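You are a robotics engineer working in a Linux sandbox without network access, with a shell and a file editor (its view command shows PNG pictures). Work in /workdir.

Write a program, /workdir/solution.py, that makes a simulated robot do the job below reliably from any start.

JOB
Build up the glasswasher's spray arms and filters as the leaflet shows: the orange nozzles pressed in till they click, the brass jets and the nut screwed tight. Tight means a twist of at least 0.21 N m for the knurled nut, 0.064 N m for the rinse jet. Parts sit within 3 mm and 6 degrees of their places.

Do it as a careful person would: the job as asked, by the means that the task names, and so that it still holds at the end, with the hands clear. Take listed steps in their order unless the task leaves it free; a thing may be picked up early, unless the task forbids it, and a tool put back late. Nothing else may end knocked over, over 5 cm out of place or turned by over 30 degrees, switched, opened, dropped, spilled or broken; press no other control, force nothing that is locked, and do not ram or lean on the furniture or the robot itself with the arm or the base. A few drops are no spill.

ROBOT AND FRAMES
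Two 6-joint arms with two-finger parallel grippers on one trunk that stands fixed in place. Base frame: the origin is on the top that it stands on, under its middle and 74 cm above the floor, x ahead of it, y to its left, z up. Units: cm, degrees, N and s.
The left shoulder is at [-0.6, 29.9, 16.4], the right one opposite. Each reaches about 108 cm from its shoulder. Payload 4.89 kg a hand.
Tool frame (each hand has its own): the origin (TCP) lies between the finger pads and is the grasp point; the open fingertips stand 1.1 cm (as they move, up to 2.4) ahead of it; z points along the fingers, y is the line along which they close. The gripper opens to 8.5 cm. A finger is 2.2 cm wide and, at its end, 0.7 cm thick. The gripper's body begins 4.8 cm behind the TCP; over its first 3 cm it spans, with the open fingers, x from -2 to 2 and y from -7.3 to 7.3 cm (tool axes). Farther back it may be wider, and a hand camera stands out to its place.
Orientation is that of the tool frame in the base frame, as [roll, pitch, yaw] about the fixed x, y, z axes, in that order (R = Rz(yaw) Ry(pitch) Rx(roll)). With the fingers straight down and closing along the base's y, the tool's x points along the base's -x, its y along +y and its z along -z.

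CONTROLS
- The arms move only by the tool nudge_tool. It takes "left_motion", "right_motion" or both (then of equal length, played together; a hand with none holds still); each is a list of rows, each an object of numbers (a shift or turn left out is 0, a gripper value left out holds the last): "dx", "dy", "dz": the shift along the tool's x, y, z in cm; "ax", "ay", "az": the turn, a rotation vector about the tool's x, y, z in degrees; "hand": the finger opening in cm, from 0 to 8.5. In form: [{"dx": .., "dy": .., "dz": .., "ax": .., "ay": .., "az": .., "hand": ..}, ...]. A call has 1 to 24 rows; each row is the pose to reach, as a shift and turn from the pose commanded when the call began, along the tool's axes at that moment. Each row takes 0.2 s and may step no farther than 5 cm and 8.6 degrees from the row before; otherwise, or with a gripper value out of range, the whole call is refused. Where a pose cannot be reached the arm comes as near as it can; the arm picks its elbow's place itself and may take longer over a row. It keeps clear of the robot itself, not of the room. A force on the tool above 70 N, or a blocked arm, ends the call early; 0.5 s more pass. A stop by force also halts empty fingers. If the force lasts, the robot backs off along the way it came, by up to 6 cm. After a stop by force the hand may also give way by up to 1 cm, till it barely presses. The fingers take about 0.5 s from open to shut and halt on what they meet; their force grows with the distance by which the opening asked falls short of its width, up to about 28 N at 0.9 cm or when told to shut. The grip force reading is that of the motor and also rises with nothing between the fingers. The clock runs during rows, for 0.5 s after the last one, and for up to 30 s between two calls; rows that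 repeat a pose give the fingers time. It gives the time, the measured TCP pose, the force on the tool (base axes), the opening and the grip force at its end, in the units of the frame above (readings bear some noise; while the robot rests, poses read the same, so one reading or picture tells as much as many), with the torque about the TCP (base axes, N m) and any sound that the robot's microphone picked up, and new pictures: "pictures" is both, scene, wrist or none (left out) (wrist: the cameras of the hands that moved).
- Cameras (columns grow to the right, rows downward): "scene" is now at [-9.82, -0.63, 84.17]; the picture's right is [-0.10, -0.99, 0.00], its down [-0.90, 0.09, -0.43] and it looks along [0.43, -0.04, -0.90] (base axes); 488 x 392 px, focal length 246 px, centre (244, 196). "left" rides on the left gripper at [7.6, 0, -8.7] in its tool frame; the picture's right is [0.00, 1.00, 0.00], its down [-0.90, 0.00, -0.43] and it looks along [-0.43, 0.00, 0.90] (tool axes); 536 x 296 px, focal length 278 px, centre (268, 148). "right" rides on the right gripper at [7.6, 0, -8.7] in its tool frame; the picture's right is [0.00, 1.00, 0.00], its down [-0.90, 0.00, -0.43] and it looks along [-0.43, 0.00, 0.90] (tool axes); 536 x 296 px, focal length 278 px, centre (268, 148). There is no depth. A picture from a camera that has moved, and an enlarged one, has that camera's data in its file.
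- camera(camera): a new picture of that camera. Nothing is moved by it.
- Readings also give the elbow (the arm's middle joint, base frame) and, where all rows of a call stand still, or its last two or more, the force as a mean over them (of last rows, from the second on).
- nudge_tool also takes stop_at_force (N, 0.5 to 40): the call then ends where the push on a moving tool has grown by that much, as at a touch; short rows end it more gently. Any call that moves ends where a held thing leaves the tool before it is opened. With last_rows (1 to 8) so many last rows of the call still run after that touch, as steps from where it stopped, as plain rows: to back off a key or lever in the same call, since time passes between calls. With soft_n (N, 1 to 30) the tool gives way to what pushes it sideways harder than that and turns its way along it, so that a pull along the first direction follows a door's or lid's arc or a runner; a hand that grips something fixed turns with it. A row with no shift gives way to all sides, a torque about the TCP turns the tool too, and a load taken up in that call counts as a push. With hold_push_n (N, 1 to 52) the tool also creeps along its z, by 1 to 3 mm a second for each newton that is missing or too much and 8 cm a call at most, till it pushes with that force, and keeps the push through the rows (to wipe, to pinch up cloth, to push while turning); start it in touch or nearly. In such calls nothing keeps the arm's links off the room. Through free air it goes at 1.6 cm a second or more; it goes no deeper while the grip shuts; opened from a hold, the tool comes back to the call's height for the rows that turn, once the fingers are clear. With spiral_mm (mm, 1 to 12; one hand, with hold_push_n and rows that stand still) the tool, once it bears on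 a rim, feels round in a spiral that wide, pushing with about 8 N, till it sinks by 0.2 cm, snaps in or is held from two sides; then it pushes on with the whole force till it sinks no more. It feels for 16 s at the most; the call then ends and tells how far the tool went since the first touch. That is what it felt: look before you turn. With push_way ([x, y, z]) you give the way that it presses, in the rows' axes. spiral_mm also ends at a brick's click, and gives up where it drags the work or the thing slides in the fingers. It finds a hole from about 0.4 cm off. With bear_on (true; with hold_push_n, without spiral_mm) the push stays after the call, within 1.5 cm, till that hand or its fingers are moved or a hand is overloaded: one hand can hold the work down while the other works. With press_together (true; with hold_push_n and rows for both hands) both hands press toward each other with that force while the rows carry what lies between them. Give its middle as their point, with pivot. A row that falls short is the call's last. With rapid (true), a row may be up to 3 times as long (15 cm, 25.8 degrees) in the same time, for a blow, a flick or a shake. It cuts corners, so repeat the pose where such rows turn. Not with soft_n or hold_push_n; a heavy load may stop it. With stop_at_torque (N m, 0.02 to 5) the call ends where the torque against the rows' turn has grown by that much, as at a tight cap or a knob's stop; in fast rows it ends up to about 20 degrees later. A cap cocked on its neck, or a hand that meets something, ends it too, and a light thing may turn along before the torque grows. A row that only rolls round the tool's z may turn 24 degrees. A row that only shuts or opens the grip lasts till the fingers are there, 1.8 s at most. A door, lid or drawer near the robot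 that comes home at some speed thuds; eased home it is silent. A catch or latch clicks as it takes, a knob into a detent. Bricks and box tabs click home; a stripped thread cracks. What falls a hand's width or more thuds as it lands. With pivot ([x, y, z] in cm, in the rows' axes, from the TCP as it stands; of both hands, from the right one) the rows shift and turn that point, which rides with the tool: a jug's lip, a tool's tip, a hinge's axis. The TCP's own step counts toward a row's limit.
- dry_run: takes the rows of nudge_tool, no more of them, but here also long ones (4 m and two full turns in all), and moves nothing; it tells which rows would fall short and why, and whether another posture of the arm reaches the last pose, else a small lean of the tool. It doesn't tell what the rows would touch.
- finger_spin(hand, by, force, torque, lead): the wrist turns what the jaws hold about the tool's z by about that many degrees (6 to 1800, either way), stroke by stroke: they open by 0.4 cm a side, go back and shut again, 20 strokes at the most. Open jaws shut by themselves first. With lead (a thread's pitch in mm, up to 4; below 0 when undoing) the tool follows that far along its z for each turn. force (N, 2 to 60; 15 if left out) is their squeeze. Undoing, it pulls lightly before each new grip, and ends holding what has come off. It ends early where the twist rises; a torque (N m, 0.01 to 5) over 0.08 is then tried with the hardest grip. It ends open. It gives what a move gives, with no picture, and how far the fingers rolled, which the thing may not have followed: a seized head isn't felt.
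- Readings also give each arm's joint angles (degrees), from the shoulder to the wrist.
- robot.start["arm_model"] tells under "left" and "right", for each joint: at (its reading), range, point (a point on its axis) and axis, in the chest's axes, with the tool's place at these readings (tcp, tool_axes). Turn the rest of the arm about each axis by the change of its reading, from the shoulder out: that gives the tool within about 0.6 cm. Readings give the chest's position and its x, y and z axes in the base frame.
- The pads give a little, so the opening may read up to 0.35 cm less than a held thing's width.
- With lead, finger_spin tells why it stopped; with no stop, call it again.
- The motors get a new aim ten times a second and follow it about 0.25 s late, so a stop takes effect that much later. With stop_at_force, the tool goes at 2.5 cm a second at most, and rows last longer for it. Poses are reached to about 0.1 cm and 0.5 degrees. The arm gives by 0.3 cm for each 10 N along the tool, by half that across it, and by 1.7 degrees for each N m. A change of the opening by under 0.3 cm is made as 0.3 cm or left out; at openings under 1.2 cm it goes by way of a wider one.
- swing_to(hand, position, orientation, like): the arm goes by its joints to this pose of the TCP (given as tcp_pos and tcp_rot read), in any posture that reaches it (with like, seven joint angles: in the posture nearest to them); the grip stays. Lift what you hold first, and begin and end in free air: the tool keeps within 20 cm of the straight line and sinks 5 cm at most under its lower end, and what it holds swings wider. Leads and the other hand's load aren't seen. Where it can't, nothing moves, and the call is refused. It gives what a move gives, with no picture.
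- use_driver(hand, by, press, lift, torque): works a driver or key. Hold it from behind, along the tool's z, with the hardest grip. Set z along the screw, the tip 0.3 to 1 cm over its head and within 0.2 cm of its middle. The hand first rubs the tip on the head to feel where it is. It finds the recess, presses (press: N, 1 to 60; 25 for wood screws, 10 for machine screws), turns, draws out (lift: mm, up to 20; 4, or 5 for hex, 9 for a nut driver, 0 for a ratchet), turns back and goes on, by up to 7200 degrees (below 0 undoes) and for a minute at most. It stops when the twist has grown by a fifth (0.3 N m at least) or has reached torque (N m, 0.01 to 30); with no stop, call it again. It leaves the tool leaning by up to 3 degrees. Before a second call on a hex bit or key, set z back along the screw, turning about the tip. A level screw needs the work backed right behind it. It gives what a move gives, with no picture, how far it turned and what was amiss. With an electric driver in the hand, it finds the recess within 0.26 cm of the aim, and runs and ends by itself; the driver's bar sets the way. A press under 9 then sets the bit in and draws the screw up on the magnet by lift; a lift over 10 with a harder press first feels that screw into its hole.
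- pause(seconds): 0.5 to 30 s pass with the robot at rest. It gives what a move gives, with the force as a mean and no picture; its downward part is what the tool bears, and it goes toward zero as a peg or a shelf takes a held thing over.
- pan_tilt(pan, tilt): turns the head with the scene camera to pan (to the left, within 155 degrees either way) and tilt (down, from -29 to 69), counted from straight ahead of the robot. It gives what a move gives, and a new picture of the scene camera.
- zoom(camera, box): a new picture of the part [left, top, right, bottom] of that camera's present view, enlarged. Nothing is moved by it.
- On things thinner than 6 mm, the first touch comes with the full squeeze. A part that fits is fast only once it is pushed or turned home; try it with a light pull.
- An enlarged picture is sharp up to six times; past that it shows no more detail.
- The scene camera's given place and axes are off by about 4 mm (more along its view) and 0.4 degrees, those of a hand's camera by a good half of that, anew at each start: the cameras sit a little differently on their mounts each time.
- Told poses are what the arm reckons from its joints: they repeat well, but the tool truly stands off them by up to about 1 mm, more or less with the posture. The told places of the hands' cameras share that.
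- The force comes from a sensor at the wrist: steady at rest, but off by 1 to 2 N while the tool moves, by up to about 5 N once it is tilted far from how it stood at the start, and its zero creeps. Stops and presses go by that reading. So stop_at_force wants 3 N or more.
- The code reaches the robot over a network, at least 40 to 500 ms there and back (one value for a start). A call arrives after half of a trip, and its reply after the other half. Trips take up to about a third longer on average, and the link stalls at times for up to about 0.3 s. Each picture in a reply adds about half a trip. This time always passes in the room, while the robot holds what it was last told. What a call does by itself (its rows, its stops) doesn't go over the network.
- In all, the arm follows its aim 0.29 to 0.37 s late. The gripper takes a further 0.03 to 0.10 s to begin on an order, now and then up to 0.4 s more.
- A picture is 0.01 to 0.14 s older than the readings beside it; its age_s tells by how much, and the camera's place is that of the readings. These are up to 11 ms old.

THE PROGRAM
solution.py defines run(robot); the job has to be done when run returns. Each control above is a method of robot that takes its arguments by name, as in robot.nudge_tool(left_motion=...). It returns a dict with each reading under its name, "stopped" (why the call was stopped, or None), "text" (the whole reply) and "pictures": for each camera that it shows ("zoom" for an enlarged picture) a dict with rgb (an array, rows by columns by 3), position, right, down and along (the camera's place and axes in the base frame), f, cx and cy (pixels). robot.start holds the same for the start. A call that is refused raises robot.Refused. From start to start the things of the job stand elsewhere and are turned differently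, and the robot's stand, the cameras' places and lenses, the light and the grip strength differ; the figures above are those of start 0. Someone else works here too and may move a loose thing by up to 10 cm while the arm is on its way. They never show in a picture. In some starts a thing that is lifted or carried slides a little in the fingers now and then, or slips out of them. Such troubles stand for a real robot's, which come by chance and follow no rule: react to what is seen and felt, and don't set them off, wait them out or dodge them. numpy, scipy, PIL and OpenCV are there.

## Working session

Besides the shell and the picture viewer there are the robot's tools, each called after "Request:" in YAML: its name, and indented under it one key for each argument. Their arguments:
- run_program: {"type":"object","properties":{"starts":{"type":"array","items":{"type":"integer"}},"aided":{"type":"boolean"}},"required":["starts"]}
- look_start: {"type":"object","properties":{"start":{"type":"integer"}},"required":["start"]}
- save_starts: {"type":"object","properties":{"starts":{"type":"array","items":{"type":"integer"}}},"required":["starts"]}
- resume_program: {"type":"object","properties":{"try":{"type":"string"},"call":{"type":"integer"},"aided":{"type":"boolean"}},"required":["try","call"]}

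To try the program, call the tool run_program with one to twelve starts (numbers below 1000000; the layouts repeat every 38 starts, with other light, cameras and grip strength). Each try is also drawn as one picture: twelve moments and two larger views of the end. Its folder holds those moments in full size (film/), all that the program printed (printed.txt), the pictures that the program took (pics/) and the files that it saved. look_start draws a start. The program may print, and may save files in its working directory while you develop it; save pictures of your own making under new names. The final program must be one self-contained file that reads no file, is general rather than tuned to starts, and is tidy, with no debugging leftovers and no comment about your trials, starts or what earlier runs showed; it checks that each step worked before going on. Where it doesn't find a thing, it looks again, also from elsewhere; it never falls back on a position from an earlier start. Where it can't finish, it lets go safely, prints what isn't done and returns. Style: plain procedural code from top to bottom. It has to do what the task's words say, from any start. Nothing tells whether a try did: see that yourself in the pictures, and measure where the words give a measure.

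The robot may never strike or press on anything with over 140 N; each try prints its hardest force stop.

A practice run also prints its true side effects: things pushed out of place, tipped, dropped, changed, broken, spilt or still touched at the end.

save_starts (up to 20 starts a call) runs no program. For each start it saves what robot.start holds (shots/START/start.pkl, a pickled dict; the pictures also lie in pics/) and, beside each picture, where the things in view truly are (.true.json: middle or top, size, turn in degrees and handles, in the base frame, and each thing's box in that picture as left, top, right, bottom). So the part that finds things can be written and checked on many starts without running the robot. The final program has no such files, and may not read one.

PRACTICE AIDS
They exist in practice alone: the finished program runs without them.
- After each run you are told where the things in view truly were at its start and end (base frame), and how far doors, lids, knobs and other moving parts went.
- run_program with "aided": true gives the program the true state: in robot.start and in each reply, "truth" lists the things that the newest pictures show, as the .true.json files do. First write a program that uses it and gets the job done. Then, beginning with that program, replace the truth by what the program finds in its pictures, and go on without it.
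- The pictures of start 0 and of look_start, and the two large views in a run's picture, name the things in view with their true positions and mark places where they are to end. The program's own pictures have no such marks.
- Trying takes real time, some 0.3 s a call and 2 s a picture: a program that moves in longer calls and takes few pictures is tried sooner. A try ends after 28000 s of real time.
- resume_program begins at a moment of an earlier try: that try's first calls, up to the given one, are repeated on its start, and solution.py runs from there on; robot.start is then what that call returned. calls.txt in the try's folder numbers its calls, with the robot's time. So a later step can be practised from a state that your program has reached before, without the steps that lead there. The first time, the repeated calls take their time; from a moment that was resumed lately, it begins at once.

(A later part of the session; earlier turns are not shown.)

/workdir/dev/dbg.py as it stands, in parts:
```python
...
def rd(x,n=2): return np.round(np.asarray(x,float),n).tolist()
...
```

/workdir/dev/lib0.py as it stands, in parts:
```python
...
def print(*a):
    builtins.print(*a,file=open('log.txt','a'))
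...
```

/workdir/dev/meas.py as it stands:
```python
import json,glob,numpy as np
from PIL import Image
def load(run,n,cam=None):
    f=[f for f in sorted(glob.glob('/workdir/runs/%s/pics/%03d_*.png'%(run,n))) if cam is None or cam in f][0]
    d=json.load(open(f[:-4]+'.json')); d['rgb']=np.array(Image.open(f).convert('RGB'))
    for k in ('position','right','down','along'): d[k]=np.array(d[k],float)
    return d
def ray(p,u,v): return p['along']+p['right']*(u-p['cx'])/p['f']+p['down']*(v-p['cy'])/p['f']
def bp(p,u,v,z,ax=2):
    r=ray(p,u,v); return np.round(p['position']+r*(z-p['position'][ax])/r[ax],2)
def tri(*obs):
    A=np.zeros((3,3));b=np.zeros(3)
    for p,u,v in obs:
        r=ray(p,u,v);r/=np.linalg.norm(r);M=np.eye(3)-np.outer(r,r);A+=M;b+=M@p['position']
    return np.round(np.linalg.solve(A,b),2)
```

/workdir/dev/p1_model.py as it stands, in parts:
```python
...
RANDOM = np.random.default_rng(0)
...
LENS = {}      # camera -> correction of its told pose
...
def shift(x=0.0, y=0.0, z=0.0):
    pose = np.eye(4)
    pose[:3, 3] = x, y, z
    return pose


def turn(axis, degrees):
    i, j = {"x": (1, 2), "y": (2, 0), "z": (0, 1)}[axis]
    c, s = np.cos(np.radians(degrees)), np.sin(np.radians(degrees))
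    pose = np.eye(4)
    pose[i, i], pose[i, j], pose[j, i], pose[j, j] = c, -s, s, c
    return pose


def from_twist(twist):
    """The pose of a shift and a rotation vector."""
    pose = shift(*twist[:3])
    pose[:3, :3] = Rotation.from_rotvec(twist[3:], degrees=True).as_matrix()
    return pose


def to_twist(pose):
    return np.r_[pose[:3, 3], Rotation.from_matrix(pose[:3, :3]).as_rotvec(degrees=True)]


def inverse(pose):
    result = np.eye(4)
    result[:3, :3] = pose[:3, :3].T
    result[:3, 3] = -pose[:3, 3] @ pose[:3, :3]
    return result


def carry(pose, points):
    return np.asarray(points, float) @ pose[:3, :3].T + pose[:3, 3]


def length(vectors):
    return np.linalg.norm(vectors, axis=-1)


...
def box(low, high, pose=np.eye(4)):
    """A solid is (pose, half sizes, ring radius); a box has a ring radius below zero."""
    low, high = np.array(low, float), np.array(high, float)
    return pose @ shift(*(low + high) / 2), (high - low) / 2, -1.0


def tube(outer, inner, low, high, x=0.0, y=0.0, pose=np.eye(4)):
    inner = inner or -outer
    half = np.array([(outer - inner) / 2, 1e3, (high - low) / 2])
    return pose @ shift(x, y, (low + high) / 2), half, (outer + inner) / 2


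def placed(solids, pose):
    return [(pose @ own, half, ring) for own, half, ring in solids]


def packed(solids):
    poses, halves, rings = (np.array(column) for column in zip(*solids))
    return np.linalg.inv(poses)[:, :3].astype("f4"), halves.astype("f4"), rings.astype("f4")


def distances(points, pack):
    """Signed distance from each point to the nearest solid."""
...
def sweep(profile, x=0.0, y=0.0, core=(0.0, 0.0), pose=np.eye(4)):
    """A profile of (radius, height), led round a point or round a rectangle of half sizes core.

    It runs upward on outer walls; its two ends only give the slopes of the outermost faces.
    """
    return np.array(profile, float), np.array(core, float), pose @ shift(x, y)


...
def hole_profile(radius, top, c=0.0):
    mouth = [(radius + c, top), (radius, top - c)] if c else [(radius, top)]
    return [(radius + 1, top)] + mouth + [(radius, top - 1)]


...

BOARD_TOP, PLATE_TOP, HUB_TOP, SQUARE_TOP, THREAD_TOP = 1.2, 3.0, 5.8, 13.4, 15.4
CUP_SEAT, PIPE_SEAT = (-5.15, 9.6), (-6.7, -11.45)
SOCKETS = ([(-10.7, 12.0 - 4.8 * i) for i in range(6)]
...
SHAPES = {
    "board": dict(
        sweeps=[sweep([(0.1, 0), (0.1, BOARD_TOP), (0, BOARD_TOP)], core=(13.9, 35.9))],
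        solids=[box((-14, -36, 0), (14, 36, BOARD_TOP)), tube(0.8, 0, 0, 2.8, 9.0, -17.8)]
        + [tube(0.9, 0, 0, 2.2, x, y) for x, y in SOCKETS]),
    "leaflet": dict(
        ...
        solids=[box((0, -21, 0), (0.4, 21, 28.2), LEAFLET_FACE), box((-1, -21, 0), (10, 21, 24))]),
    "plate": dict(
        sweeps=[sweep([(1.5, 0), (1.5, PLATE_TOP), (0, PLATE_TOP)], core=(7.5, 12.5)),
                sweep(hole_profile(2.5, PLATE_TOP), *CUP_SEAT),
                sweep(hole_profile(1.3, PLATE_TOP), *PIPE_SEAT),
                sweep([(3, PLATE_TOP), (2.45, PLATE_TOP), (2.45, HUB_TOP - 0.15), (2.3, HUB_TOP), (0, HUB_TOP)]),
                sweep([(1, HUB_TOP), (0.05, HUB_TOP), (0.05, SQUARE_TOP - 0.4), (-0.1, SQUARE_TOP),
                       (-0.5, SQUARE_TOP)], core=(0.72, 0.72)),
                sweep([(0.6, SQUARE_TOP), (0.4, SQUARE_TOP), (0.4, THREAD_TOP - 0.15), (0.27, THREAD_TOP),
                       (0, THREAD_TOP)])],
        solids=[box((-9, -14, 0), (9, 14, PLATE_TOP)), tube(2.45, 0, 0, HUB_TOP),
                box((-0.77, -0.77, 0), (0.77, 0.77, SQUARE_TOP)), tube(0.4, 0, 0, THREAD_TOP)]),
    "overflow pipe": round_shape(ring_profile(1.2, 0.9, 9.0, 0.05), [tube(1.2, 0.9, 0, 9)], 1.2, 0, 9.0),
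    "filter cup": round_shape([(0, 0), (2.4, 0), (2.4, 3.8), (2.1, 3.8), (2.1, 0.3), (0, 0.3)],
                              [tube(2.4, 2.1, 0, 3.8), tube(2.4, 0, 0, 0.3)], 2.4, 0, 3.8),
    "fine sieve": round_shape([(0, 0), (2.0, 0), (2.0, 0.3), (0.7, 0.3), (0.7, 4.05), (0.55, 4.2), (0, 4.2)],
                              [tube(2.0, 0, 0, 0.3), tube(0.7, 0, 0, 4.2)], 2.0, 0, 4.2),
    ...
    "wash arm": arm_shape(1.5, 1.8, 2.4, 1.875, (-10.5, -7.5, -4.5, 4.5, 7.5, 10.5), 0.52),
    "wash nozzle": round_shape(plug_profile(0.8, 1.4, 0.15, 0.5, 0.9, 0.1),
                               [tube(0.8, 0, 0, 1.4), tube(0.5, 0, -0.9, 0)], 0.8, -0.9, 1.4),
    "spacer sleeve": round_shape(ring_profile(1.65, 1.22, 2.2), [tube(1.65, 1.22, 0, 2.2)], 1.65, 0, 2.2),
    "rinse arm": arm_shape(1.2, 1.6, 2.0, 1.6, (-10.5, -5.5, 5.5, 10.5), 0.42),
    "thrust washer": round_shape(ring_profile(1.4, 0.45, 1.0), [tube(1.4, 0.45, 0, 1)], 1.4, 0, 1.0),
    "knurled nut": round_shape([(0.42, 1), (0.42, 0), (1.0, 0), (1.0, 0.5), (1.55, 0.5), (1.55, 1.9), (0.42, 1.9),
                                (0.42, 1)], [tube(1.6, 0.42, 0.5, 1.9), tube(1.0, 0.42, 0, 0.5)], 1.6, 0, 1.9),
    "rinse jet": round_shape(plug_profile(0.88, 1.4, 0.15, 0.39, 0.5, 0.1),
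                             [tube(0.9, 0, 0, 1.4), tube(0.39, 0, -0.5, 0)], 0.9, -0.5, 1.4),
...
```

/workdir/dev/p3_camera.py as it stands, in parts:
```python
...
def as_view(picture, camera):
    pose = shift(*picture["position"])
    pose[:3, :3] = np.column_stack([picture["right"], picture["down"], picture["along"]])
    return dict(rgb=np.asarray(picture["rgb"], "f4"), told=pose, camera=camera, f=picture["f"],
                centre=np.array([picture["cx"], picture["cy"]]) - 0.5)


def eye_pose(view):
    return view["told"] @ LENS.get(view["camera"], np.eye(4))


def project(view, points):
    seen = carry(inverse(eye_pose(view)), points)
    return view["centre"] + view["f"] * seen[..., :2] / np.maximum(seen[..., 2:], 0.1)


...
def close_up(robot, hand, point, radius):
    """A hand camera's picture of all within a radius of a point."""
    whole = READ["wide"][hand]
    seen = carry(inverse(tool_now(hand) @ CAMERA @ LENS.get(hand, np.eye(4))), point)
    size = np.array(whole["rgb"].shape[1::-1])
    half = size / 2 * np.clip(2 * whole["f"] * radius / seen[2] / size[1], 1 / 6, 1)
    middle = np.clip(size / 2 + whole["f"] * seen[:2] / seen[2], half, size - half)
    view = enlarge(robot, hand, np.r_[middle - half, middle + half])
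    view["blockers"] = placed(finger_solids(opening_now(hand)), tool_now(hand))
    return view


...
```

```bash
cd /workdir && grep -il setback runs/015_*/log.txt; grep -h "send" runs/015_*/log.txt | head -5
cat > dev/p4_vision.py <<'E'


# ---------------------------------------------------------------- fitting shapes to pictures

def outline(core, radius):
    """Points round a sweep's core, each with its outward direction."""
    count = 6 if radius < 1.3 else 9
    if core.any():
        count = 2 if radius < 0.5 else 4
    points, outward = [], []
    for quarter in range(4):
        angles = (quarter + (np.arange(count) + 0.5) / count) * np.pi / 2
        corner = core * np.sign([np.cos(angles[0]), np.sin(angles[0])])
        points += [corner] * count
        outward += [(np.cos(a), np.sin(a)) for a in angles]
        following = corner * ((-1, 1), (1, -1))[quarter % 2]
        span = length(following - corner)
        along = 0 if span == 0 else int(2.5 * np.sqrt(span)) + 1
        points += [corner + (following - corner) * (i + 0.5) / along for i in range(along)]
        outward += [(np.cos((quarter + 1) * np.pi / 2), np.sin((quarter + 1) * np.pi / 2))] * along
    return np.array(points), np.array(outward)


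def sweep_edges(profile, core, pose, eye):
    """Points, tangents, outward directions and outline flags of the edges that face an eye."""
    eye = carry(inverse(pose), eye)
    base, out = outline(core, profile[1:-1, 0].max())
    steps = np.diff(profile, axis=0)
    slopes = np.c_[steps[:, 1], -steps[:, 0]] / length(steps)[:, None]
    rims = np.dstack([base + profile[:, :1, None] * out, np.repeat(profile[:, 1:], len(out), 1)])
    normals = np.dstack([slopes[:, :1, None] * out, np.repeat(slopes[:, 1:], len(out), 1)])
    facing = ((eye - rims[:-1]) * normals).sum(2)
    before, after = facing[:-1] > 0, facing[1:] > 0
    convex = (steps[:-1, 0] * steps[1:, 1] - steps[:-1, 1] * steps[1:, 0] > 0)[:, None]
    shown = np.where(convex, before | after, before & after)
    tangents = np.broadcast_to(np.c_[-out[:, 1], out[:, 0], np.zeros(len(out))], rims[1:-1].shape)
    edges = [(rims[1:-1][shown], tangents[shown], (normals[:-1] + normals[1:])[shown], (before != after)[shown])]
    for band in range(1, len(steps) - 1):
        if slopes[band, 0] > 0.5 and length(steps[band]) > 0.3:
            for k in np.flatnonzero(facing[band] * np.roll(facing[band], 1) < 0):
                share = facing[band, k] / (facing[band, k] - facing[band, k - 1])
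                ends = rims[band:band + 2, k] * (1 - share) + rims[band:band + 2, k - 1] * share
                count = int(5 * np.sqrt(length(steps[band])))
                edges.append((ends[0] + (ends[1] - ends[0]) * (np.arange(count)[:, None] + 0.5) / count,
                              np.tile(ends[1] - ends[0], (count, 1)), np.tile(normals[band, k], (count, 1)),
                              np.ones(count, bool)))
    points, tangents, outward, flags = (np.concatenate(column) for column in zip(*edges))
    return carry(pose, points), tangents @ pose[:3, :3].T, outward @ pose[:3, :3].T, flags


def seen_edges(view, kind, pose, blockers=()):
    """A shape's unhidden edge points in its own frame, their pixels, their normals there and outline flags."""
    shape = SHAPES[kind]
    camera = inverse(pose) @ eye_pose(view)
    points, tangents, outward, flags = (np.concatenate(column) for column in zip(
        *(sweep_edges(*one, camera[:3, 3]) for one in shape["sweeps"])))
    rays = camera[:3, 3] - points
    rays /= length(rays)[:, None]
    reach = np.arange(40) * (0.1 + 0.007 * np.arange(40)) + 0.2
    pack = packed(shape["solids"] + placed(list(blockers), inverse(pose)))
    depth = distances((points + reach[:, None, None] * rays).reshape(-1, 3), pack).reshape(len(reach), -1).min(0)
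    across = np.cross(tangents, rays)
    across = (across * np.sign((across * outward).sum(1))[:, None]) @ camera[:3, :2]
    pixels = project(view, carry(pose, points))
    inside = ((pixels > 3) & (pixels < np.array(view["rgb"].shape[1::-1]) - 4)).all(1)
    keep_ = (depth > -0.05) & inside & (length(across) > 1e-3)
    return points[keep_], pixels[keep_], across[keep_] / length(across[keep_])[:, None], flags[keep_]


def smoothed(view, blur):
    cache = view.setdefault("cache", {})
    if blur not in cache:
        cache[blur] = cv2.GaussianBlur(view["rgb"], (0, 0), blur)
    return cache[blur]


def ramp(values, low, high):
    return np.clip((values - low) / (high - low), 0, 1)


HUES = {"wash nozzle": (10, 29), "rinse jet": (33, 56), "thrust washer": (-14, 7), "fine sieve": (100, 155),
        "board": (200, 232)}
DARK = ("filter cup", "spacer sleeve", "knurled nut")


def tint(kind, rgb):
    """A measure that is higher on this kind of thing than round it."""
    if kind in HUES:
        hue, saturation, _ = np.moveaxis(cv2.cvtColor(rgb + 3, cv2.COLOR_RGB2HSV), -1, 0)
        low, high = HUES[kind]
        off = np.abs((hue - (low + high) / 2 + 180) % 360 - 180) - (high - low) / 2
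        return ramp(off, 5, -1) * ramp(saturation, 0.3, 0.55)
    if kind in ("spacer sleeve", "knurled nut"):
        return -np.log(rgb.max(-1) + 10)
    return np.log(rgb[..., 0] + 10) * (kind not in ("overflow pipe", "filter cup", "leaflet"))


def edge_table(view, kind, pixels, normals, flags, step, half=20):
    """For each edge point, how much each place along its normal looks like that edge."""
    image = smoothed(view, 0.7 * step)
    offsets = np.arange(-half - 1, half + 2) * step
    profiles = 0
    for aside in (-1.5, 0, 1.5):
        grid = pixels[:, None] + offsets[:, None] * normals[:, None] + aside * step * normals[:, None, ::-1] * (-1, 1)
        profiles = profiles + cv2.remap(image, grid.astype("f4"), None, cv2.INTER_LINEAR,
                                        borderMode=cv2.BORDER_REPLICATE) / 3
    level = ndimage.uniform_filter1d(profiles.mean(2), 9, axis=1)[:, 1:-1] + 30
    contrast = length(profiles[:, 2:] - profiles[:, :-2]) / level
    table = contrast / (contrast + 0.15)
    shade = tint(kind, profiles)
    fall = shade[:, :-2] - shade[:, 2:]
    table += 0.5 * flags[:, None] * fall / (np.abs(fall) + 0.2)
    return table - ndimage.uniform_filter1d(table, 15, axis=1) * 0.7, contrast


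def edge_slopes(view, pose, points, normals):
    """Pixels by which edges move along their normals for a twist of the thing, and for one of the camera."""
    own = inverse(eye_pose(view)) @ pose
    seen = carry(own, points)
    pull = view["f"] / seen[:, 2:] * np.c_[normals, -(normals * seen[:, :2]).sum(1) / seen[:, 2]]
    turned = pull @ own[:3, :3]
    return (np.c_[turned, np.radians(np.cross(points, turned))], -np.c_[pull, np.radians(np.cross(seen, pull))])


def nearest_peaks(table, contrast, within):
    """Offsets of the edges nearest to the model's, and how far each is to be trusted."""
    half = table.shape[1] // 2
    peaks = (contrast >= np.roll(contrast, 1, 1)) & (contrast > np.roll(contrast, -1, 1))
    worth = np.where(peaks, table, 0) * np.exp(-0.5 * ((np.arange(2 * half + 1) - half) / within) ** 2)
    best, rows = worth[:, 1:-1].argmax(1) + 1, np.arange(len(table))
    a, b, c = (contrast[rows, best + i] for i in (-1, 0, 1))
    offsets = best - half + np.clip(0.5 * (a - c) / np.minimum(a - 2 * b + c, -1e-6), -0.5, 0.5)
    return offsets, np.clip(worth[rows, best], 0, 0.3) / 0.3


def edge_data(view, kind, pose, step, blockers):
    points, pixels, normals, flags = seen_edges(view, kind, pose, list(blockers) + view.get("blockers", []))
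    if len(points) < 8:
        return None
    table, contrast = edge_table(view, kind, pixels, normals, flags, step)
    return (table, contrast, np.where(flags, 1.0, 0.6), *(s / step for s in edge_slopes(view, pose, points, normals)))


def pixel_scale(view, pose):
    return view["f"] / max(1.0, carry(inverse(eye_pose(view)), pose[:3, 3])[2])


def fit(views, kind, pose, spread, reach, blockers=()):
    """The pose that best explains the views' edges, and for each view the share of edges that it explains.

    spread is how far each part of the twist is expected to be off, reach how far the edges may be, in cm.
    """
    spread, start = np.array(spread, float) + 1e-6, pose
    for share in (1.0, 0.5, 0.25) if reach else ():
        data = [edge_data(view, kind, pose, max(1, round(pixel_scale(view, pose) * reach * share / 14)), blockers)
                for view in views]
        if not any(data):
            break
        table, _, weights, slopes, _ = (np.concatenate(column) for column in zip(*filter(None, data)))
        so_far, rows = to_twist(inverse(start) @ pose), np.arange(len(table))
        mean, scatter = np.zeros(6), np.diag((spread * share) ** 2)
        for blur in (3, 2.5, 2, 1.5, 1.2, 1, 0.7, 0.7):
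            twists = np.r_[[mean], RANDOM.multivariate_normal(mean, scatter, 250, method="eigh")]
            places = np.clip(np.rint(twists @ slopes.T).astype(int) + 20, 0, 40)
            scores = ndimage.gaussian_filter1d(table, blur, axis=1)[rows, places] @ weights / weights.sum()
            best = twists[np.argsort(0.002 * (((twists + so_far) / spread) ** 2).sum(1) - scores)[:25]]
            mean, scatter = best.mean(0), 0.75 * np.cov(best.T) + 0.25 * scatter
        pose = pose @ from_twist(mean)
    for within in (3.0, 2.0, 1.5, 1.5):
        data = [edge_data(view, kind, pose, 1 + (pixel_scale(view, pose) > 70), blockers) for view in views]
        if not any(data):
            break
        table, contrast, weights, slopes, _ = (np.concatenate(column) for column in zip(*filter(None, data)))
        offsets, trust = nearest_peaks(table, contrast, within)
        weighted = slopes.T * weights * trust / 10
        pose = pose @ from_twist(np.linalg.solve(weighted @ slopes + np.diag(spread ** -2),
                                                 weighted @ offsets - to_twist(inverse(start) @ pose) / spread ** 2))
    return pose, [0.0 if not one else np.average(nearest_peaks(one[0], one[1], 1.5)[1], weights=one[2])
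                  for one in data]


def calibrate(views, things):
    """Correct the cameras' told poses, and the poses of things, till all views agree."""
    cameras = sorted({view["camera"] for view in views})
    spread = np.concatenate([spread for _, spread in things] + [[0.25] * 3 + [0.25] * 3] * len(cameras)) + 1e-6
    so_far = np.zeros(len(spread))
    for step, within in ((3, 6), (3, 4), (2, 4), (2, 3), (1, 3), (1, 2), (1, 1.5), (1, 1.5)):
        matrix, vector = np.diag(spread ** -2), -so_far / spread ** 2
        for view in views:
            for i, (thing, _) in enumerate(things):
                data = edge_data(view, thing["kind"], thing["pose"], step, ())
                if data:
                    offsets, trust = nearest_peaks(data[0], data[1], within)
                    slopes = np.zeros((len(offsets), len(spread)))
                    j = len(things) + cameras.index(view["camera"])
                    slopes[:, 6 * i:6 * i + 6], slopes[:, 6 * j:6 * j + 6] = data[3:]
                    weighted = slopes.T * data[2] * trust / 10
                    matrix, vector = matrix + weighted @ slopes, vector + weighted @ offsets
        change = np.linalg.solve(matrix, vector)
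        so_far += change
        twists = [from_twist(twist) for twist in change.reshape(-1, 6)]
        for (thing, _), twist in zip(things, twists):
            thing["pose"] = thing["pose"] @ twist
        for camera, twist in zip(cameras, twists[len(things):]):
            LENS[camera] = LENS.get(camera, np.eye(4)) @ twist
E
cat > dev/vis.py <<'E'
import sys,glob,os
os.chdir('/workdir')
for f in ('p1_model','dbg','p2_motion','p3_camera','p4_vision','p5_find'):
    if os.path.exists('dev/%s.py'%f): exec(compile(open('dev/%s.py'%f).read(),f,'exec'))
from PIL import Image
def log(*a): pass
def big(o):
    if isinstance(o,dict): return {k:(v.astype('f4') if k=='rgb' else big(v)) for k,v in o.items()}
    if isinstance(o,list): return [big(v) for v in o]
    return o
def loadp(f): return big(pickle.load(open(f,'rb')))
def data(s): return loadp('runs/015_start%d/data.pkl'%s)
STARTS=[0,3,5,6,7,8,11,13,16,17]
def tr(D,name): return [t for t in D['truth'] if t['name']==name]
def overlay(view,items,k=1,crop=None,gamma=1):
    im=(np.clip(view['rgb']/255,0,1)**gamma*255).astype('u1'); im=cv2.resize(im,None,fx=k,fy=k,interpolation=cv2.INTER_CUBIC)
    for kind,pose in items:
        _,px,n,fl=seen_edges(view,kind,pose,view.get('blockers',[]))
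        for p,f in zip(px,fl): cv2.circle(im,tuple(np.rint(((p+.5)*k-.5)*16).astype(int).tolist()),14,(0,255,0) if f else (255,0,255),-1,cv2.LINE_AA,4)
    return im
def sheet(ims,cols,name='tmp/m.png',scale=1):
    h=max(i.shape[0] for i in ims); w=max(i.shape[1] for i in ims); R=(len(ims)+cols-1)//cols
    W=np.zeros((h*R,w*cols,3),'u1')
    for k,i in enumerate(ims): W[k//cols*h:k//cols*h+i.shape[0],k%cols*w:k%cols*w+i.shape[1]]=i
    if scale!=1: W=cv2.resize(W,None,fx=scale,fy=scale,interpolation=cv2.INTER_AREA)
    Image.fromarray(W).save(name)
E
cat > tmp/a.py <<'E'
exec(open('/workdir/dev/vis.py').read())
D=data(3); t=tr(D,'sump plate')[0]['centre']; pl=dict(kind='plate',pose=shift(t[0],t[1],1.2))
V=D['calib']; t0=time.time()
calibrate(V,[(pl,[.5,.5,.3,.1,.1,1])]); print(time.time()-t0,rd(to_twist(pl['pose'])),{k:rd(to_twist(v)) for k,v in LENS.items()})
sheet([overlay(v,[('plate',pl['pose'])],1.5) for v in (V[9],V[11],V[13],V[14],V[15],V[16])],2)
E
python3 tmp/a.py
```

```text
runs/015_start11/log.txt
runs/015_start7/log.txt
0.7019870281219482 [33.37, 1.06, 1.25, -0.02, 0.03, 0.4] {'left': [-0.25, 0.47, 0.13, 0.92, -0.11, -0.03], 'right': [0.07, 0.65, 0.23, 0.98, 0.04, -0.0]}
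```

View /workdir/tmp/m.png

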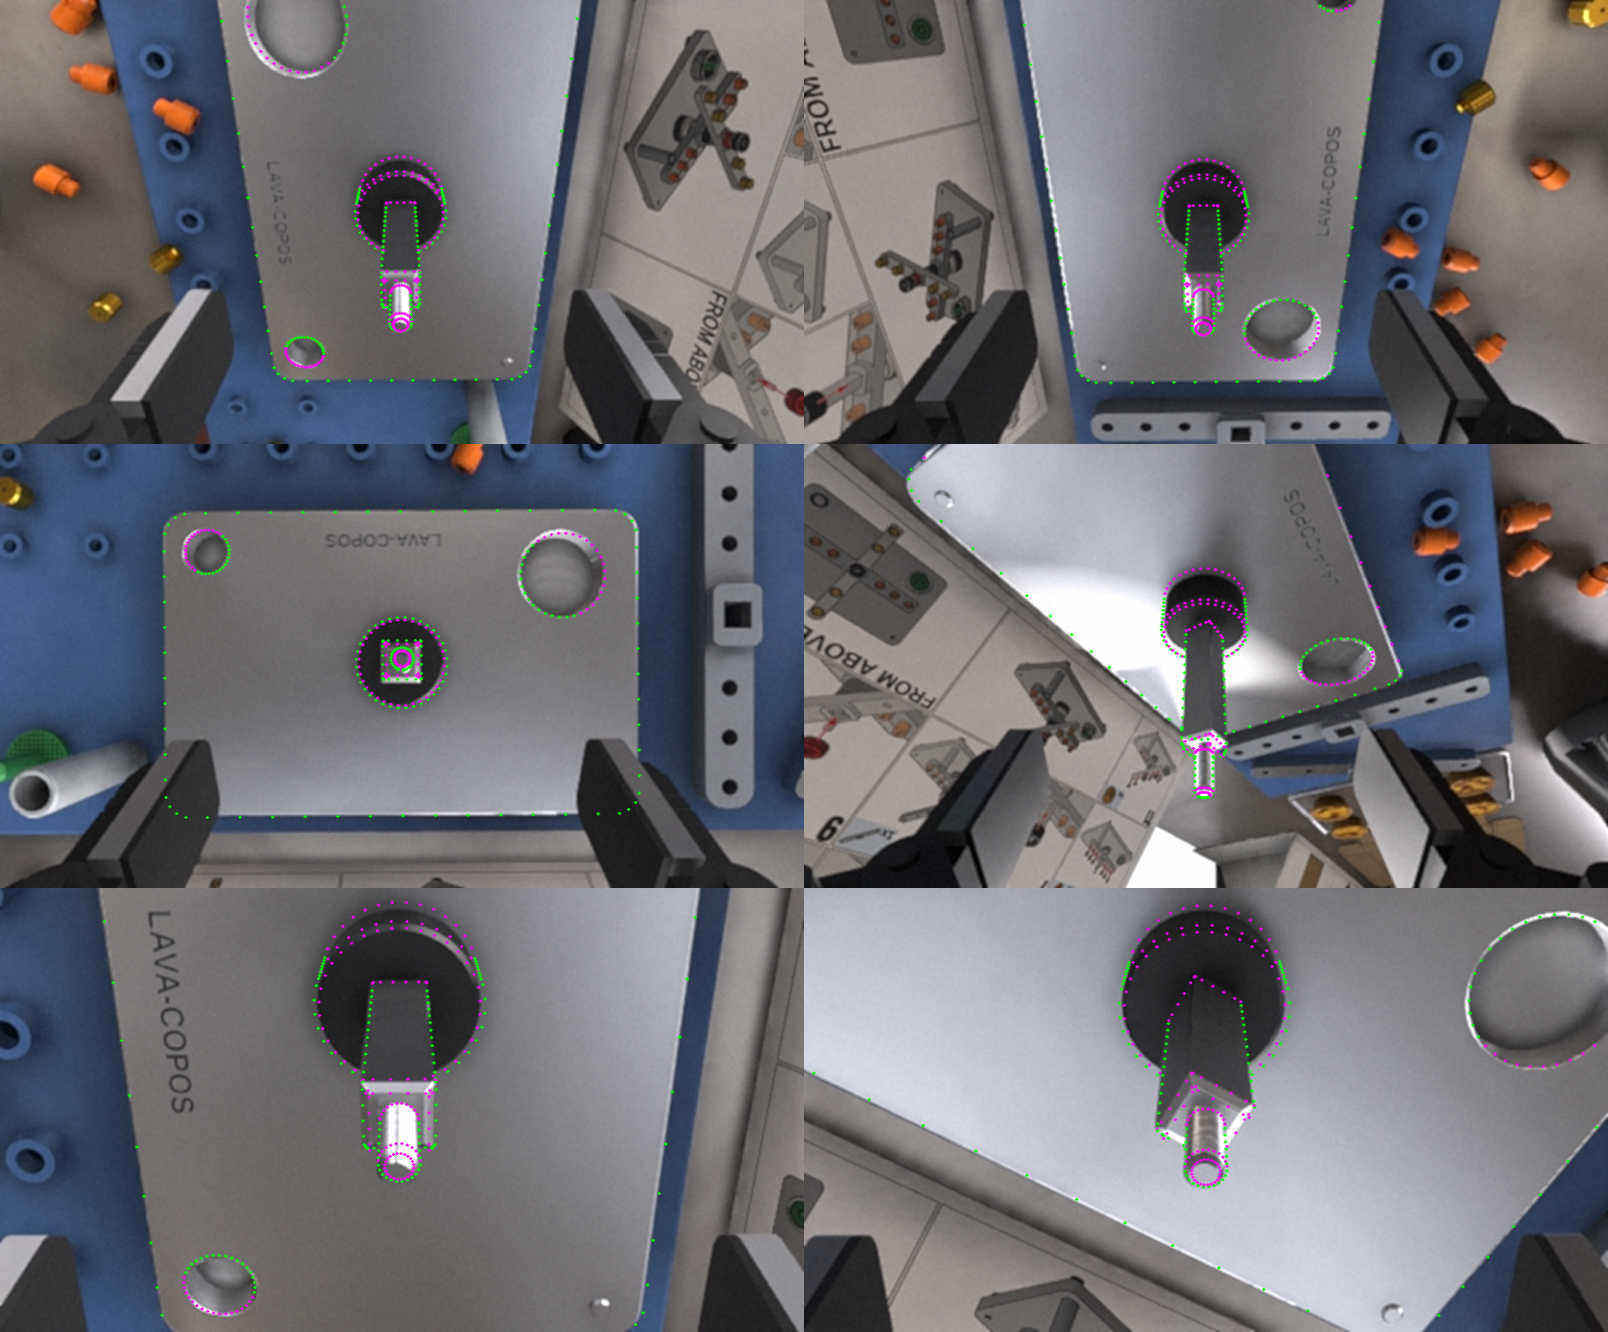

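```bash
cd /workdir && cat > dev/dims.py <<'E'
exec(open('/workdir/dev/vis.py').read())
def dimfit(kind,build,P,groups,sched,free_cam,spread,fixed=(),sig=.3,quiet=False):
    """groups: list of dict(views,pose,lens); returns params"""
    names=[k for k in P if k not in fixed]; P0=dict(P)
    for step,within in sched:
        n=len(names); A=np.eye(n)/sig**2; b=np.array([(P0[k]-P[k])/sig**2 for k in names]); back=[]; res=[]
        variants=[build(dict(P,**{k:P[k]+1e-4})) for k in names]; base=build(P)
        for g in groups:
            LENS.clear(); LENS.update(g['lens']); cams=sorted({v['camera'] for v in g['views']}) if free_cam else []
            sp=np.r_[spread,[.25]*6*len(cams)]+1e-6
            sofar=np.concatenate([to_twist(inverse(g.setdefault('p0',g['pose']))@g['pose'])]+[to_twist(LENS.get(c,np.eye(4))) for c in cams])
            m=len(sp); H=np.zeros((n+m,n+m)); r=np.zeros(n+m); H[n:,n:]=np.diag(sp**-2); r[n:]=-sofar/sp**2
            for v in g['views']:
                SHAPES[kind]=dict(SHAPES[kind],**base); bl=v.get('blockers',[])
                pts,px,nr,fl=seen_edges(v,kind,g['pose'],bl)
                if len(pts)<8: continue
                eye=carry(inverse(g['pose']),eye_pose(v)[:3,3])
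                allp=lambda sh:np.concatenate([sweep_edges(*o,eye)[0] for o in sh['sweeps']])
                a0=allp(base); idx=[np.flatnonzero((a0==p).all(1))[0] if (a0==p).all(1).any() else length(a0-p).argmin() for p in pts]
                st=step if not free_cam and 0 else step
                tb,ct=edge_table(v,kind,px,nr,fl,st); off,tw=nearest_peaks(tb,ct,within); J=np.zeros((len(pts),n+m))
                for i,sh in enumerate(variants):
                    a1=allp(sh)
                    if len(a1)==len(a0): J[:,i]=((project(v,carry(g['pose'],a1[idx]))-project(v,carry(g['pose'],a0[idx])))*nr).sum(1)/1e-4/st
                s1,s2=edge_slopes(v,g['pose'],pts,nr); J[:,n:n+6]=s1/st
                if cams: j=n+6+6*cams.index(v['camera']); J[:,j:j+6]=s2/st
                W=J.T*np.where(fl,1,.6)*tw/10; H+=W@J; r+=W@off; res.append(np.sqrt(np.average(off**2,weights=tw+1e-9))); g['q']=tw.mean()
            Hi=np.linalg.inv(H[n:,n:]); A+=H[:n,:n]-H[:n,n:]@Hi@H[n:,:n]; b+=r[:n]-H[:n,n:]@Hi@r[n:]; back.append((Hi,H[n:,:n],r[n:],cams))
        d=np.linalg.solve(A,b)
        for k,x in zip(names,d): P[k]+=x
        for g,(Hi,B,r,cams) in zip(groups,back):
            x=(Hi@(r-B@d)).reshape(-1,6); g['pose']=g['pose']@from_twist(x[0])
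            for c,t in zip(cams,x[1:]): g['lens'][c]=g['lens'].get(c,np.eye(4))@from_twist(t)
    SHAPES[kind]=dict(SHAPES[kind],**build(P)); sd=np.sqrt(np.diag(np.linalg.inv(A)))
    print(kind,'rms',rd(np.mean(res)),' '.join('%s=%.3f(%.0f)'%(k,P[k],1000*s) for k,s in zip(names,sd)))
    return P
def plate(p):
    T=p['top']
    return dict(sweeps=[sweep([(p['cr'], 0), (p['cr'], T-p['ec']),(p['cr']-p['ec'], T), (0, T)], core=(p['hx']-p['cr'], p['hy']-p['cr'])),
        sweep(hole_profile(p['br'], T,p['hc']), p['bx'],p['by']), sweep(hole_profile(p['sr'], T,p['hc']), p['sx'],p['sy']),
        sweep([(3, T), (p['hr'], T), (p['hr'], p['ht']-p['hch']), (p['hr']-p['hch'], p['ht']), (0, p['ht'])]),
        sweep([(1, p['ht']), (0.02, p['ht']), (0.02, p['st']-p['sl']), (.02-p['sc'], p['st']), (-0.5, p['st'])], core=(p['sw']-.02,)*2),
        sweep([(0.6, p['st']), (p['tr'], p['st']), (p['tr'], p['tt']-p['tl']), (p['tr']-p['tc'], p['tt']), (0, p['tt'])])],
        solids=[box((-9, -14, 0), (9, 14, T)), tube(p['hr'], 0, 0, p['ht']), box((-p['sw']+.03, -p['sw']+.03, 0), (p['sw']-.03, p['sw']-.03, p['st']-.1)), tube(p['tr'], 0, 0, p['tt'])])
E
cat > tmp/a.py <<'E'
exec(open('/workdir/dev/dims.py').read())
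G=[]
for s in STARTS:
    D=data(s); t=tr(D,'sump plate')[0]['centre']; G.append(dict(s=s,views=D['calib'],pose=shift(t[0],t[1],1.2),lens={})); del D
P=dict(top=3.,cr=1.5,ec=.1,hx=9.,hy=14.,br=2.45,sr=1.25,hc=.1,bx=-5.2,by=9.6,sx=-6.6,sy=-11.5,hr=2.3,ht=5.7,hch=.15,st=13.4,sl=.3,sc=.15,sw=.77,tr=.4,tt=15.4,tl=.15,tc=.12)
P=dimfit('plate',plate,P,G,[(3,6),(3,4),(2,4),(2,3),(1,3),(1,2),(1,2)],True,[.05,.05,.01,.01,.01,.1],fixed=('ec','hc','hch','sl','sc','tl','tc'))
P=dimfit('plate',plate,P,G,[(1,1.5)]*5,True,[.05,.05,.01,.01,.01,.1])
for g in G: print(g['s'],rd(to_twist(g['pose'])),{k:rd(to_twist(v)) for k,v in g['lens'].items()})
pickle.dump((P,{g['s']:(g['pose'],g['lens']) for g in G}),open('tmp/plate.pkl','wb'))
g=G[0]; LENS.clear(); LENS.update(g['lens'])
exec(open('dev/meas.py').read())
V=[as_view(load('006_start0',n),'right') for n in (34,36,41,42,43,39)]
print(rd(to_twist(LENS['right'])))
sheet([overlay(v,[('plate',g['pose'])],1.5) for v in V],2)
E
time python3 tmp/a.py
```

```text
plate rms 1.21 top=3.396(13) cr=1.469(25) hx=9.052(10) hy=14.074(16) br=2.449(4) sr=1.220(4) bx=-5.227(8) by=9.529(12) sx=-6.635(10) sy=-11.534(14) hr=2.402(3) ht=5.395(13) st=12.969(12) sw=0.791(2) tr=0.296(2) tt=15.295(14)
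plate rms 0.94 top=3.359(13) cr=1.425(26) ec=0.008(8) hx=8.976(11) hy=13.970(17) br=2.479(5) sr=1.263(5) hc=0.014(5) bx=-5.206(8) by=9.502(12) sx=-6.612(10) sy=-11.495(15) hr=2.364(4) ht=5.352(14) hch=0.056(5) st=12.914(13) sl=0.268(7) sc=0.145(4) sw=0.788(2) tr=0.338(2) tt=15.337(14) tl=0.297(14) tc=0.067(4)
0 [30.9, 2.53, 1.2, -0.0, -0.0, -0.09] {'left': [-0.07, -0.1, 0.06, -0.05, 0.07, -0.04], 'right': [0.12, -0.27, -0.29, 0.15, 0.02, -0.22]}
3 [33.37, 1.05, 1.2, 0.0, 0.0, 0.09] {'left': [-0.26, -0.06, -0.0, -0.16, -0.09, 0.07], 'right': [0.08, 0.17, 0.07, -0.01, 0.01, 0.13]}
5 [33.4, 1.08, 1.2, 0.0, 0.0, 0.02] {'left': [0.13, 0.08, 0.08, -0.01, 0.23, -0.36], 'right': [-0.01, -0.01, -0.0, 0.09, -0.08, 0.14]}
6 [33.26, 6.03, 1.2, -0.0, 0.0, -0.08] {'left': [0.17, 0.05, 0.17, -0.02, 0.12, 0.06], 'right': [-0.12, -0.08, 0.08, -0.03, -0.14, -0.03]}
7 [33.27, -4.0, 1.2, 0.0, 0.0, -0.03] {'left': [-0.12, -0.05, 0.04, -0.28, 0.06, 0.02], 'right': [0.11, 0.11, -0.2, -0.0, 0.0, 0.04]}
8 [33.34, 1.02, 1.2, -0.0, 0.0, 0.08] {'left': [-0.21, 0.03, 0.04, -0.02, 0.01, 0.06], 'right': [0.01, -0.15, 0.01, 0.22, -0.06, -0.04]}
11 [33.28, 1.06, 1.2, -0.0, 0.0, -0.06] {'left': [0.17, -0.09, 0.62, 0.01, -0.11, -0.05], 'right': [0.09, 0.0, 0.07, -0.26, 0.03, 0.25]}
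13 [33.36, 0.97, 1.2, 0.0, 0.0, 0.04] {'left': [-0.09, -0.48, 0.13, -0.06, 0.19, -0.23], 'right': [-0.23, 0.24, -0.23, -0.06, -0.0, -0.08]}
16 [33.31, 1.02, 1.2, 0.0, 0.0, 0.03] {'left': [0.07, 0.0, 0.11, -0.16, 0.03, 0.23], 'right': [-0.03, -0.0, -0.41, 0.21, -0.27, -0.04]}
17 [33.35, 6.07, 1.2, 0.0, 0.0, 0.01] {'left': [-0.02, -0.03, -0.12, -0.17, -0.04, 0.06], 'right': [-0.04, -0.16, -0.12, -0.02, -0.02, 0.22]}
[0.12, -0.27, -0.29, 0.15, 0.02, -0.22]
real	1m34.718s
user	1m33.751s
sys	0m1.128s
```

View /workdir/tmp/m.png

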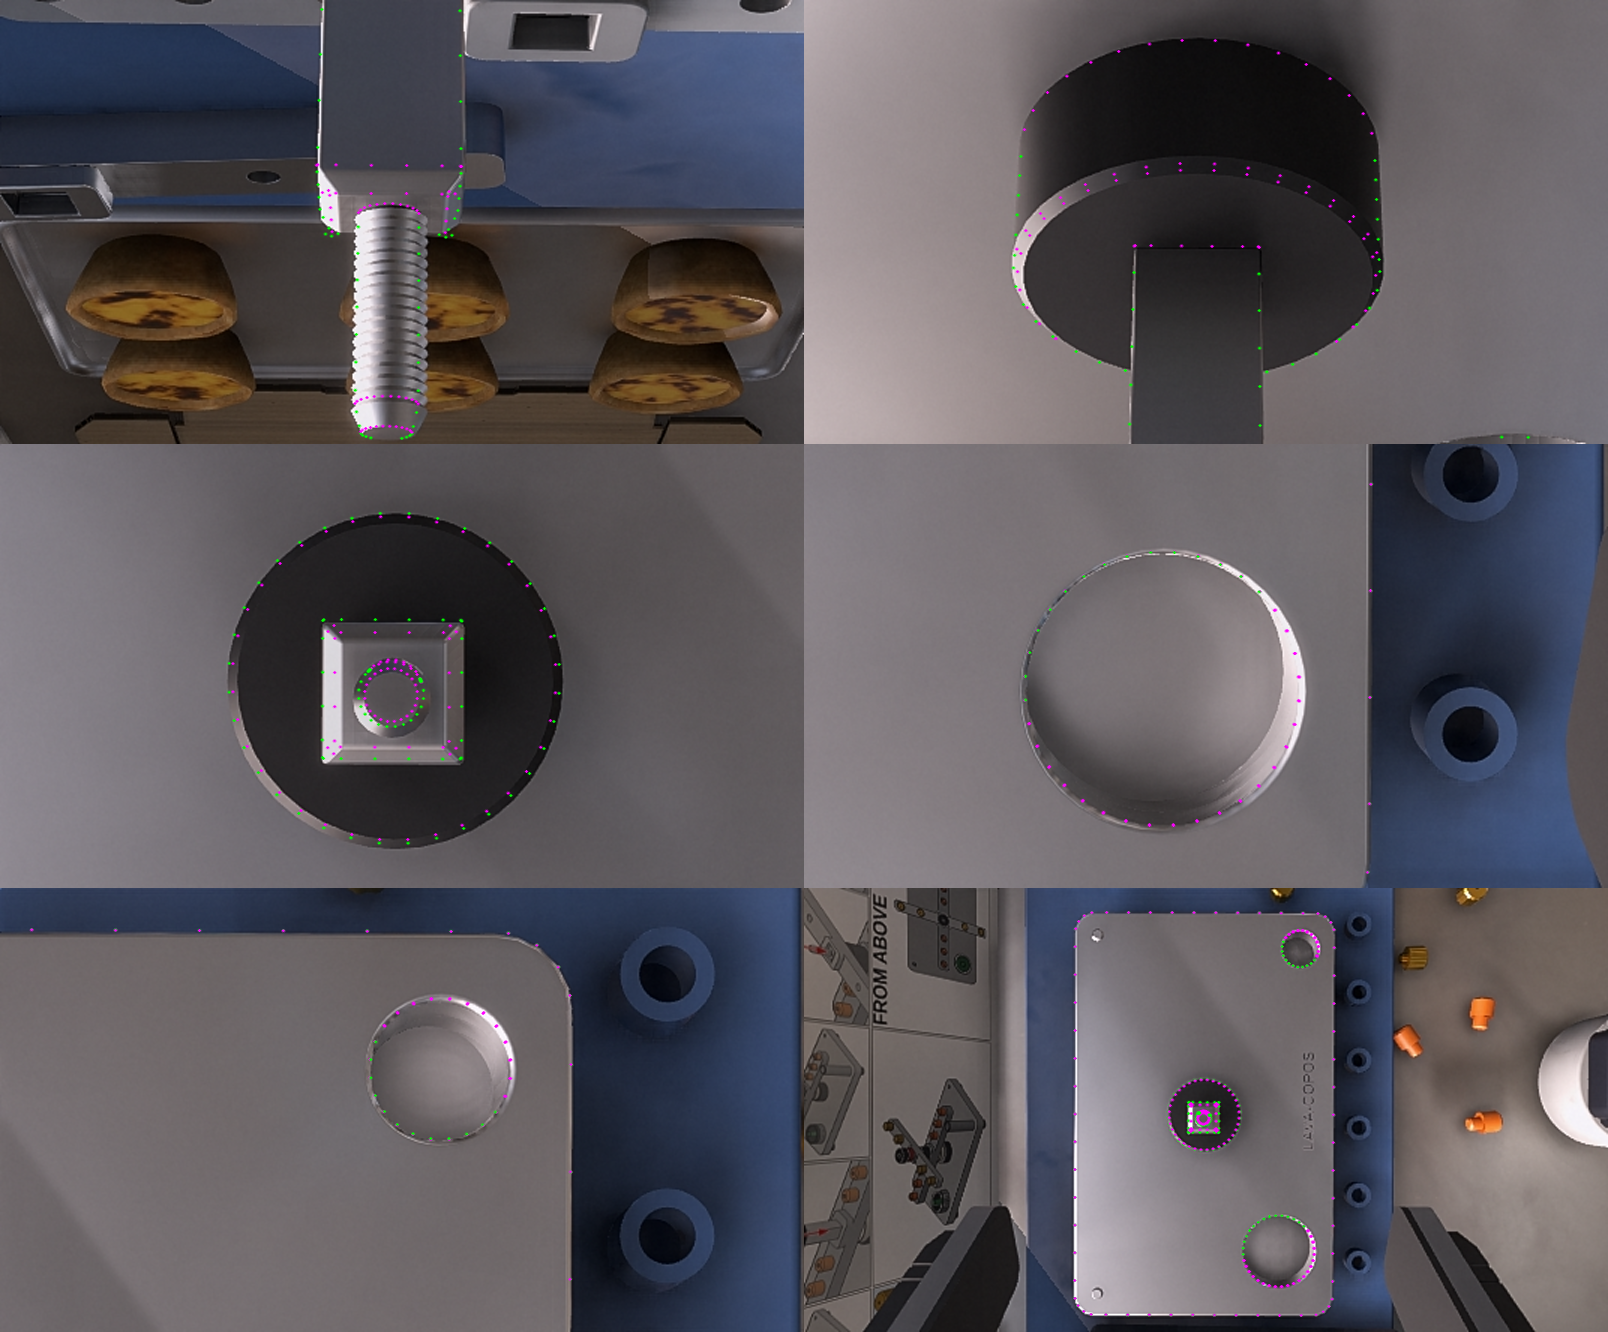

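```bash
cd /workdir && python3 - <<'E'
p='/workdir/dev/p1_model.py'; s=open(p).read()
a=s.index('    "plate": dict('); b=s.index('    "overflow pipe"')
s=s[:a]+'''    "plate": dict(
        sweeps=[sweep([(1.5, 0), (1.5, PLATE_TOP - 0.05), (0, PLATE_TOP)], core=(7.5, 12.5)),
                sweep(hole_profile(2.49, PLATE_TOP - 0.02), *CUP_SEAT),
                sweep(hole_profile(1.27, PLATE_TOP - 0.02), *PIPE_SEAT),
                sweep([(3, PLATE_TOP), (2.39, PLATE_TOP), (2.39, HUB_TOP - 0.15), (2.24, HUB_TOP), (0, HUB_TOP)]),
                sweep([(1, HUB_TOP), (0.02, HUB_TOP), (0.02, SQUARE_TOP - 0.3), (-0.16, SQUARE_TOP),
                       (-0.5, SQUARE_TOP)], core=(0.76, 0.76)),
                sweep([(0.6, SQUARE_TOP), (0.38, SQUARE_TOP), (0.38, THREAD_TOP - 0.28), (0.27, THREAD_TOP),
                       (0, THREAD_TOP)])],
        solids=[box((-9, -14, 0), (9, 14, PLATE_TOP)), tube(2.4, 0, 0, HUB_TOP),
                box((-0.75, -0.75, 0), (0.75, 0.75, SQUARE_TOP - 0.1)), tube(0.4, 0, 0, THREAD_TOP)]),
'''+s[b:]
s=s.replace('1.2, 3.0, 5.8, 13.4, 15.4','1.2, 3.4, 5.4, 13.0, 15.4').replace('(-5.15, 9.6), (-6.7, -11.45)','(-5.2, 9.5), (-6.6, -11.5)')
open(p,'w').write(s)
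E
cat > tmp/a.py <<'E'
exec(open('/workdir/dev/dims.py').read())
ALL=[]
for s in STARTS:
    D=data(s); t=tr(D,'sump plate')[0]['centre']; pl=dict(kind='plate',pose=shift(t[0],t[1],1.2)); LENS.clear()
    calibrate(D['calib'],[(pl,[.5,.5,.03,.03,.03,1])]); print(s,rd(to_twist(pl['pose'])),{k:rd(to_twist(v)) for k,v in LENS.items()})
    for p in D['parts']:
        k=p['kind']; t=p['truth']; sh=SHAPES[k]; mid=shift(z=-(sh['low']+sh['high'])/2)
        if len(p['views'])<2: continue
        hy=[turn('z',t['yaw'])] if t['tilt']==0 else [turn('z',a)@turn('y',t['tilt']) for a in range(0,360,30)]
        R=[fit(p['views'],k,shift(*t['centre'])@h@mid,[.15,.15,.15,.1,.1,2*('arm' in k)] if t['tilt']==0 else [.2,.2,.2,10,10,0],.4) for h in hy]
        pose,q=max(R,key=lambda r:sum(r[1]))
        ALL.append(dict(s=s,kind=k,t=t,pose=pose,q=q,lens=dict(LENS),views=[dict(v,rgb=v['rgb'].astype('u1'),cache={}) for v in p['views']]))
pickle.dump(ALL,open('tmp/parts.pkl','wb'))
for k in SHAPES:
    A=[a for a in ALL if a['kind']==k]
    if A: print(k,len(A),rd(np.percentile([min(a['q']) for a in A],[0,20,50,100])), rd(np.median([carry(a['pose'],(0,0,(SHAPES[k]['low']+SHAPES[k]['high'])/2))-a['t']['centre'] for a in A],0)))
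ims=[]
for k in ('overflow pipe','filter cup','fine sieve','wash arm','rinse arm','knurled nut'):
    A=[a for a in ALL if a['kind']==k]; A.sort(key=lambda a:-a['t']['tilt'])
    for a in (A[0],A[-1],A[-3]):
        LENS.update(a['lens']); ims.append(overlay(big(a['views'][0]),[(k,a['pose'])],1,gamma=.7))
sheet(ims,3)
E
time python3 tmp/a.py
```

```text
0 [30.89, 2.53, 1.21, -0.02, -0.02, -0.24] {'left': [-0.07, -0.03, -0.0, 0.06, 0.05, 0.04], 'right': [0.13, -0.21, -0.33, 0.23, -0.02, -0.12]}
3 [33.37, 1.05, 1.18, 0.01, 0.0, 0.18] {'left': [-0.27, -0.02, -0.04, -0.08, -0.08, -0.03], 'right': [0.08, 0.22, 0.02, 0.08, 0.01, 0.02]}
5 [33.4, 1.07, 1.18, 0.02, -0.01, 0.01] {'left': [0.12, 0.13, 0.06, 0.08, 0.25, -0.41], 'right': [0.01, 0.04, -0.05, 0.18, -0.1, 0.13]}
6 [33.26, 6.03, 1.19, -0.02, 0.02, -0.17] {'left': [0.2, 0.13, 0.11, 0.12, 0.06, 0.11], 'right': [-0.1, -0.02, 0.05, 0.07, -0.16, 0.03]}
7 [33.27, -4.0, 1.19, 0.02, 0.01, -0.08] {'left': [-0.12, 0.02, -0.02, -0.16, 0.06, 0.04], 'right': [0.13, 0.15, -0.26, 0.07, -0.03, 0.05]}
8 [33.33, 1.02, 1.19, -0.01, 0.01, 0.18] {'left': [-0.22, 0.07, -0.01, 0.05, 0.03, -0.07], 'right': [-0.01, -0.1, -0.04, 0.32, -0.02, -0.15]}
11 [33.28, 1.06, 1.18, -0.02, 0.0, -0.16] {'left': [0.21, -0.06, 0.58, 0.08, -0.19, 0.04], 'right': [0.12, 0.06, 0.04, -0.16, -0.03, 0.28]}
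13 [33.35, 0.96, 1.2, 0.01, -0.01, 0.04] {'left': [-0.12, -0.38, 0.1, 0.1, 0.24, -0.28], 'right': [-0.24, 0.31, -0.3, 0.06, 0.02, -0.1]}
16 [33.31, 1.02, 1.21, 0.01, 0.0, 0.07] {'left': [0.08, 0.12, 0.04, 0.04, 0.01, 0.16], 'right': [-0.03, 0.04, -0.47, 0.27, -0.26, -0.09]}
17 [33.34, 6.06, 1.18, 0.0, -0.0, 0.04] {'left': [-0.03, 0.02, -0.15, -0.09, -0.03, 0.01], 'right': [-0.03, -0.08, -0.16, 0.13, -0.04, 0.16]}
overflow pipe 10 [0.74, 0.79, 0.81, 0.88] [0.02, 0.04, 0.02]
filter cup 10 [0.42, 0.64, 0.69, 0.76] [0.04, -0.02, 0.01]
fine sieve 10 [0.53, 0.56, 0.6, 0.65] [0.02, 0.01, 0.11]
bearing ring 10 [0.64, 0.85, 0.87, 0.91] [0.02, 0.0, 0.07]
wash arm 10 [0.9, 0.91, 0.95, 0.97] [-0.01, 0.02, -0.04]
wash nozzle 59 [0.08, 0.65, 0.86, 0.95] [0.01, 0.01, 0.03]
spacer sleeve 10 [0.64, 0.66, 0.68, 0.76] [0.01, 0.02, 0.0]
rinse arm 10 [0.75, 0.8, 0.82, 0.9] [0.0, 0.02, -0.05]
thrust washer 10 [0.78, 0.8, 0.82, 0.86] [0.02, -0.01, 0.03]
knurled nut 10 [0.61, 0.68, 0.73, 0.79] [-0.01, 0.0, -0.04]
rinse jet 36 [0.46, 0.77, 0.83, 0.93] [0.02, 0.02, -0.01]
real	0m46.689s
user	0m52.860s
sys	0m0.616s
```

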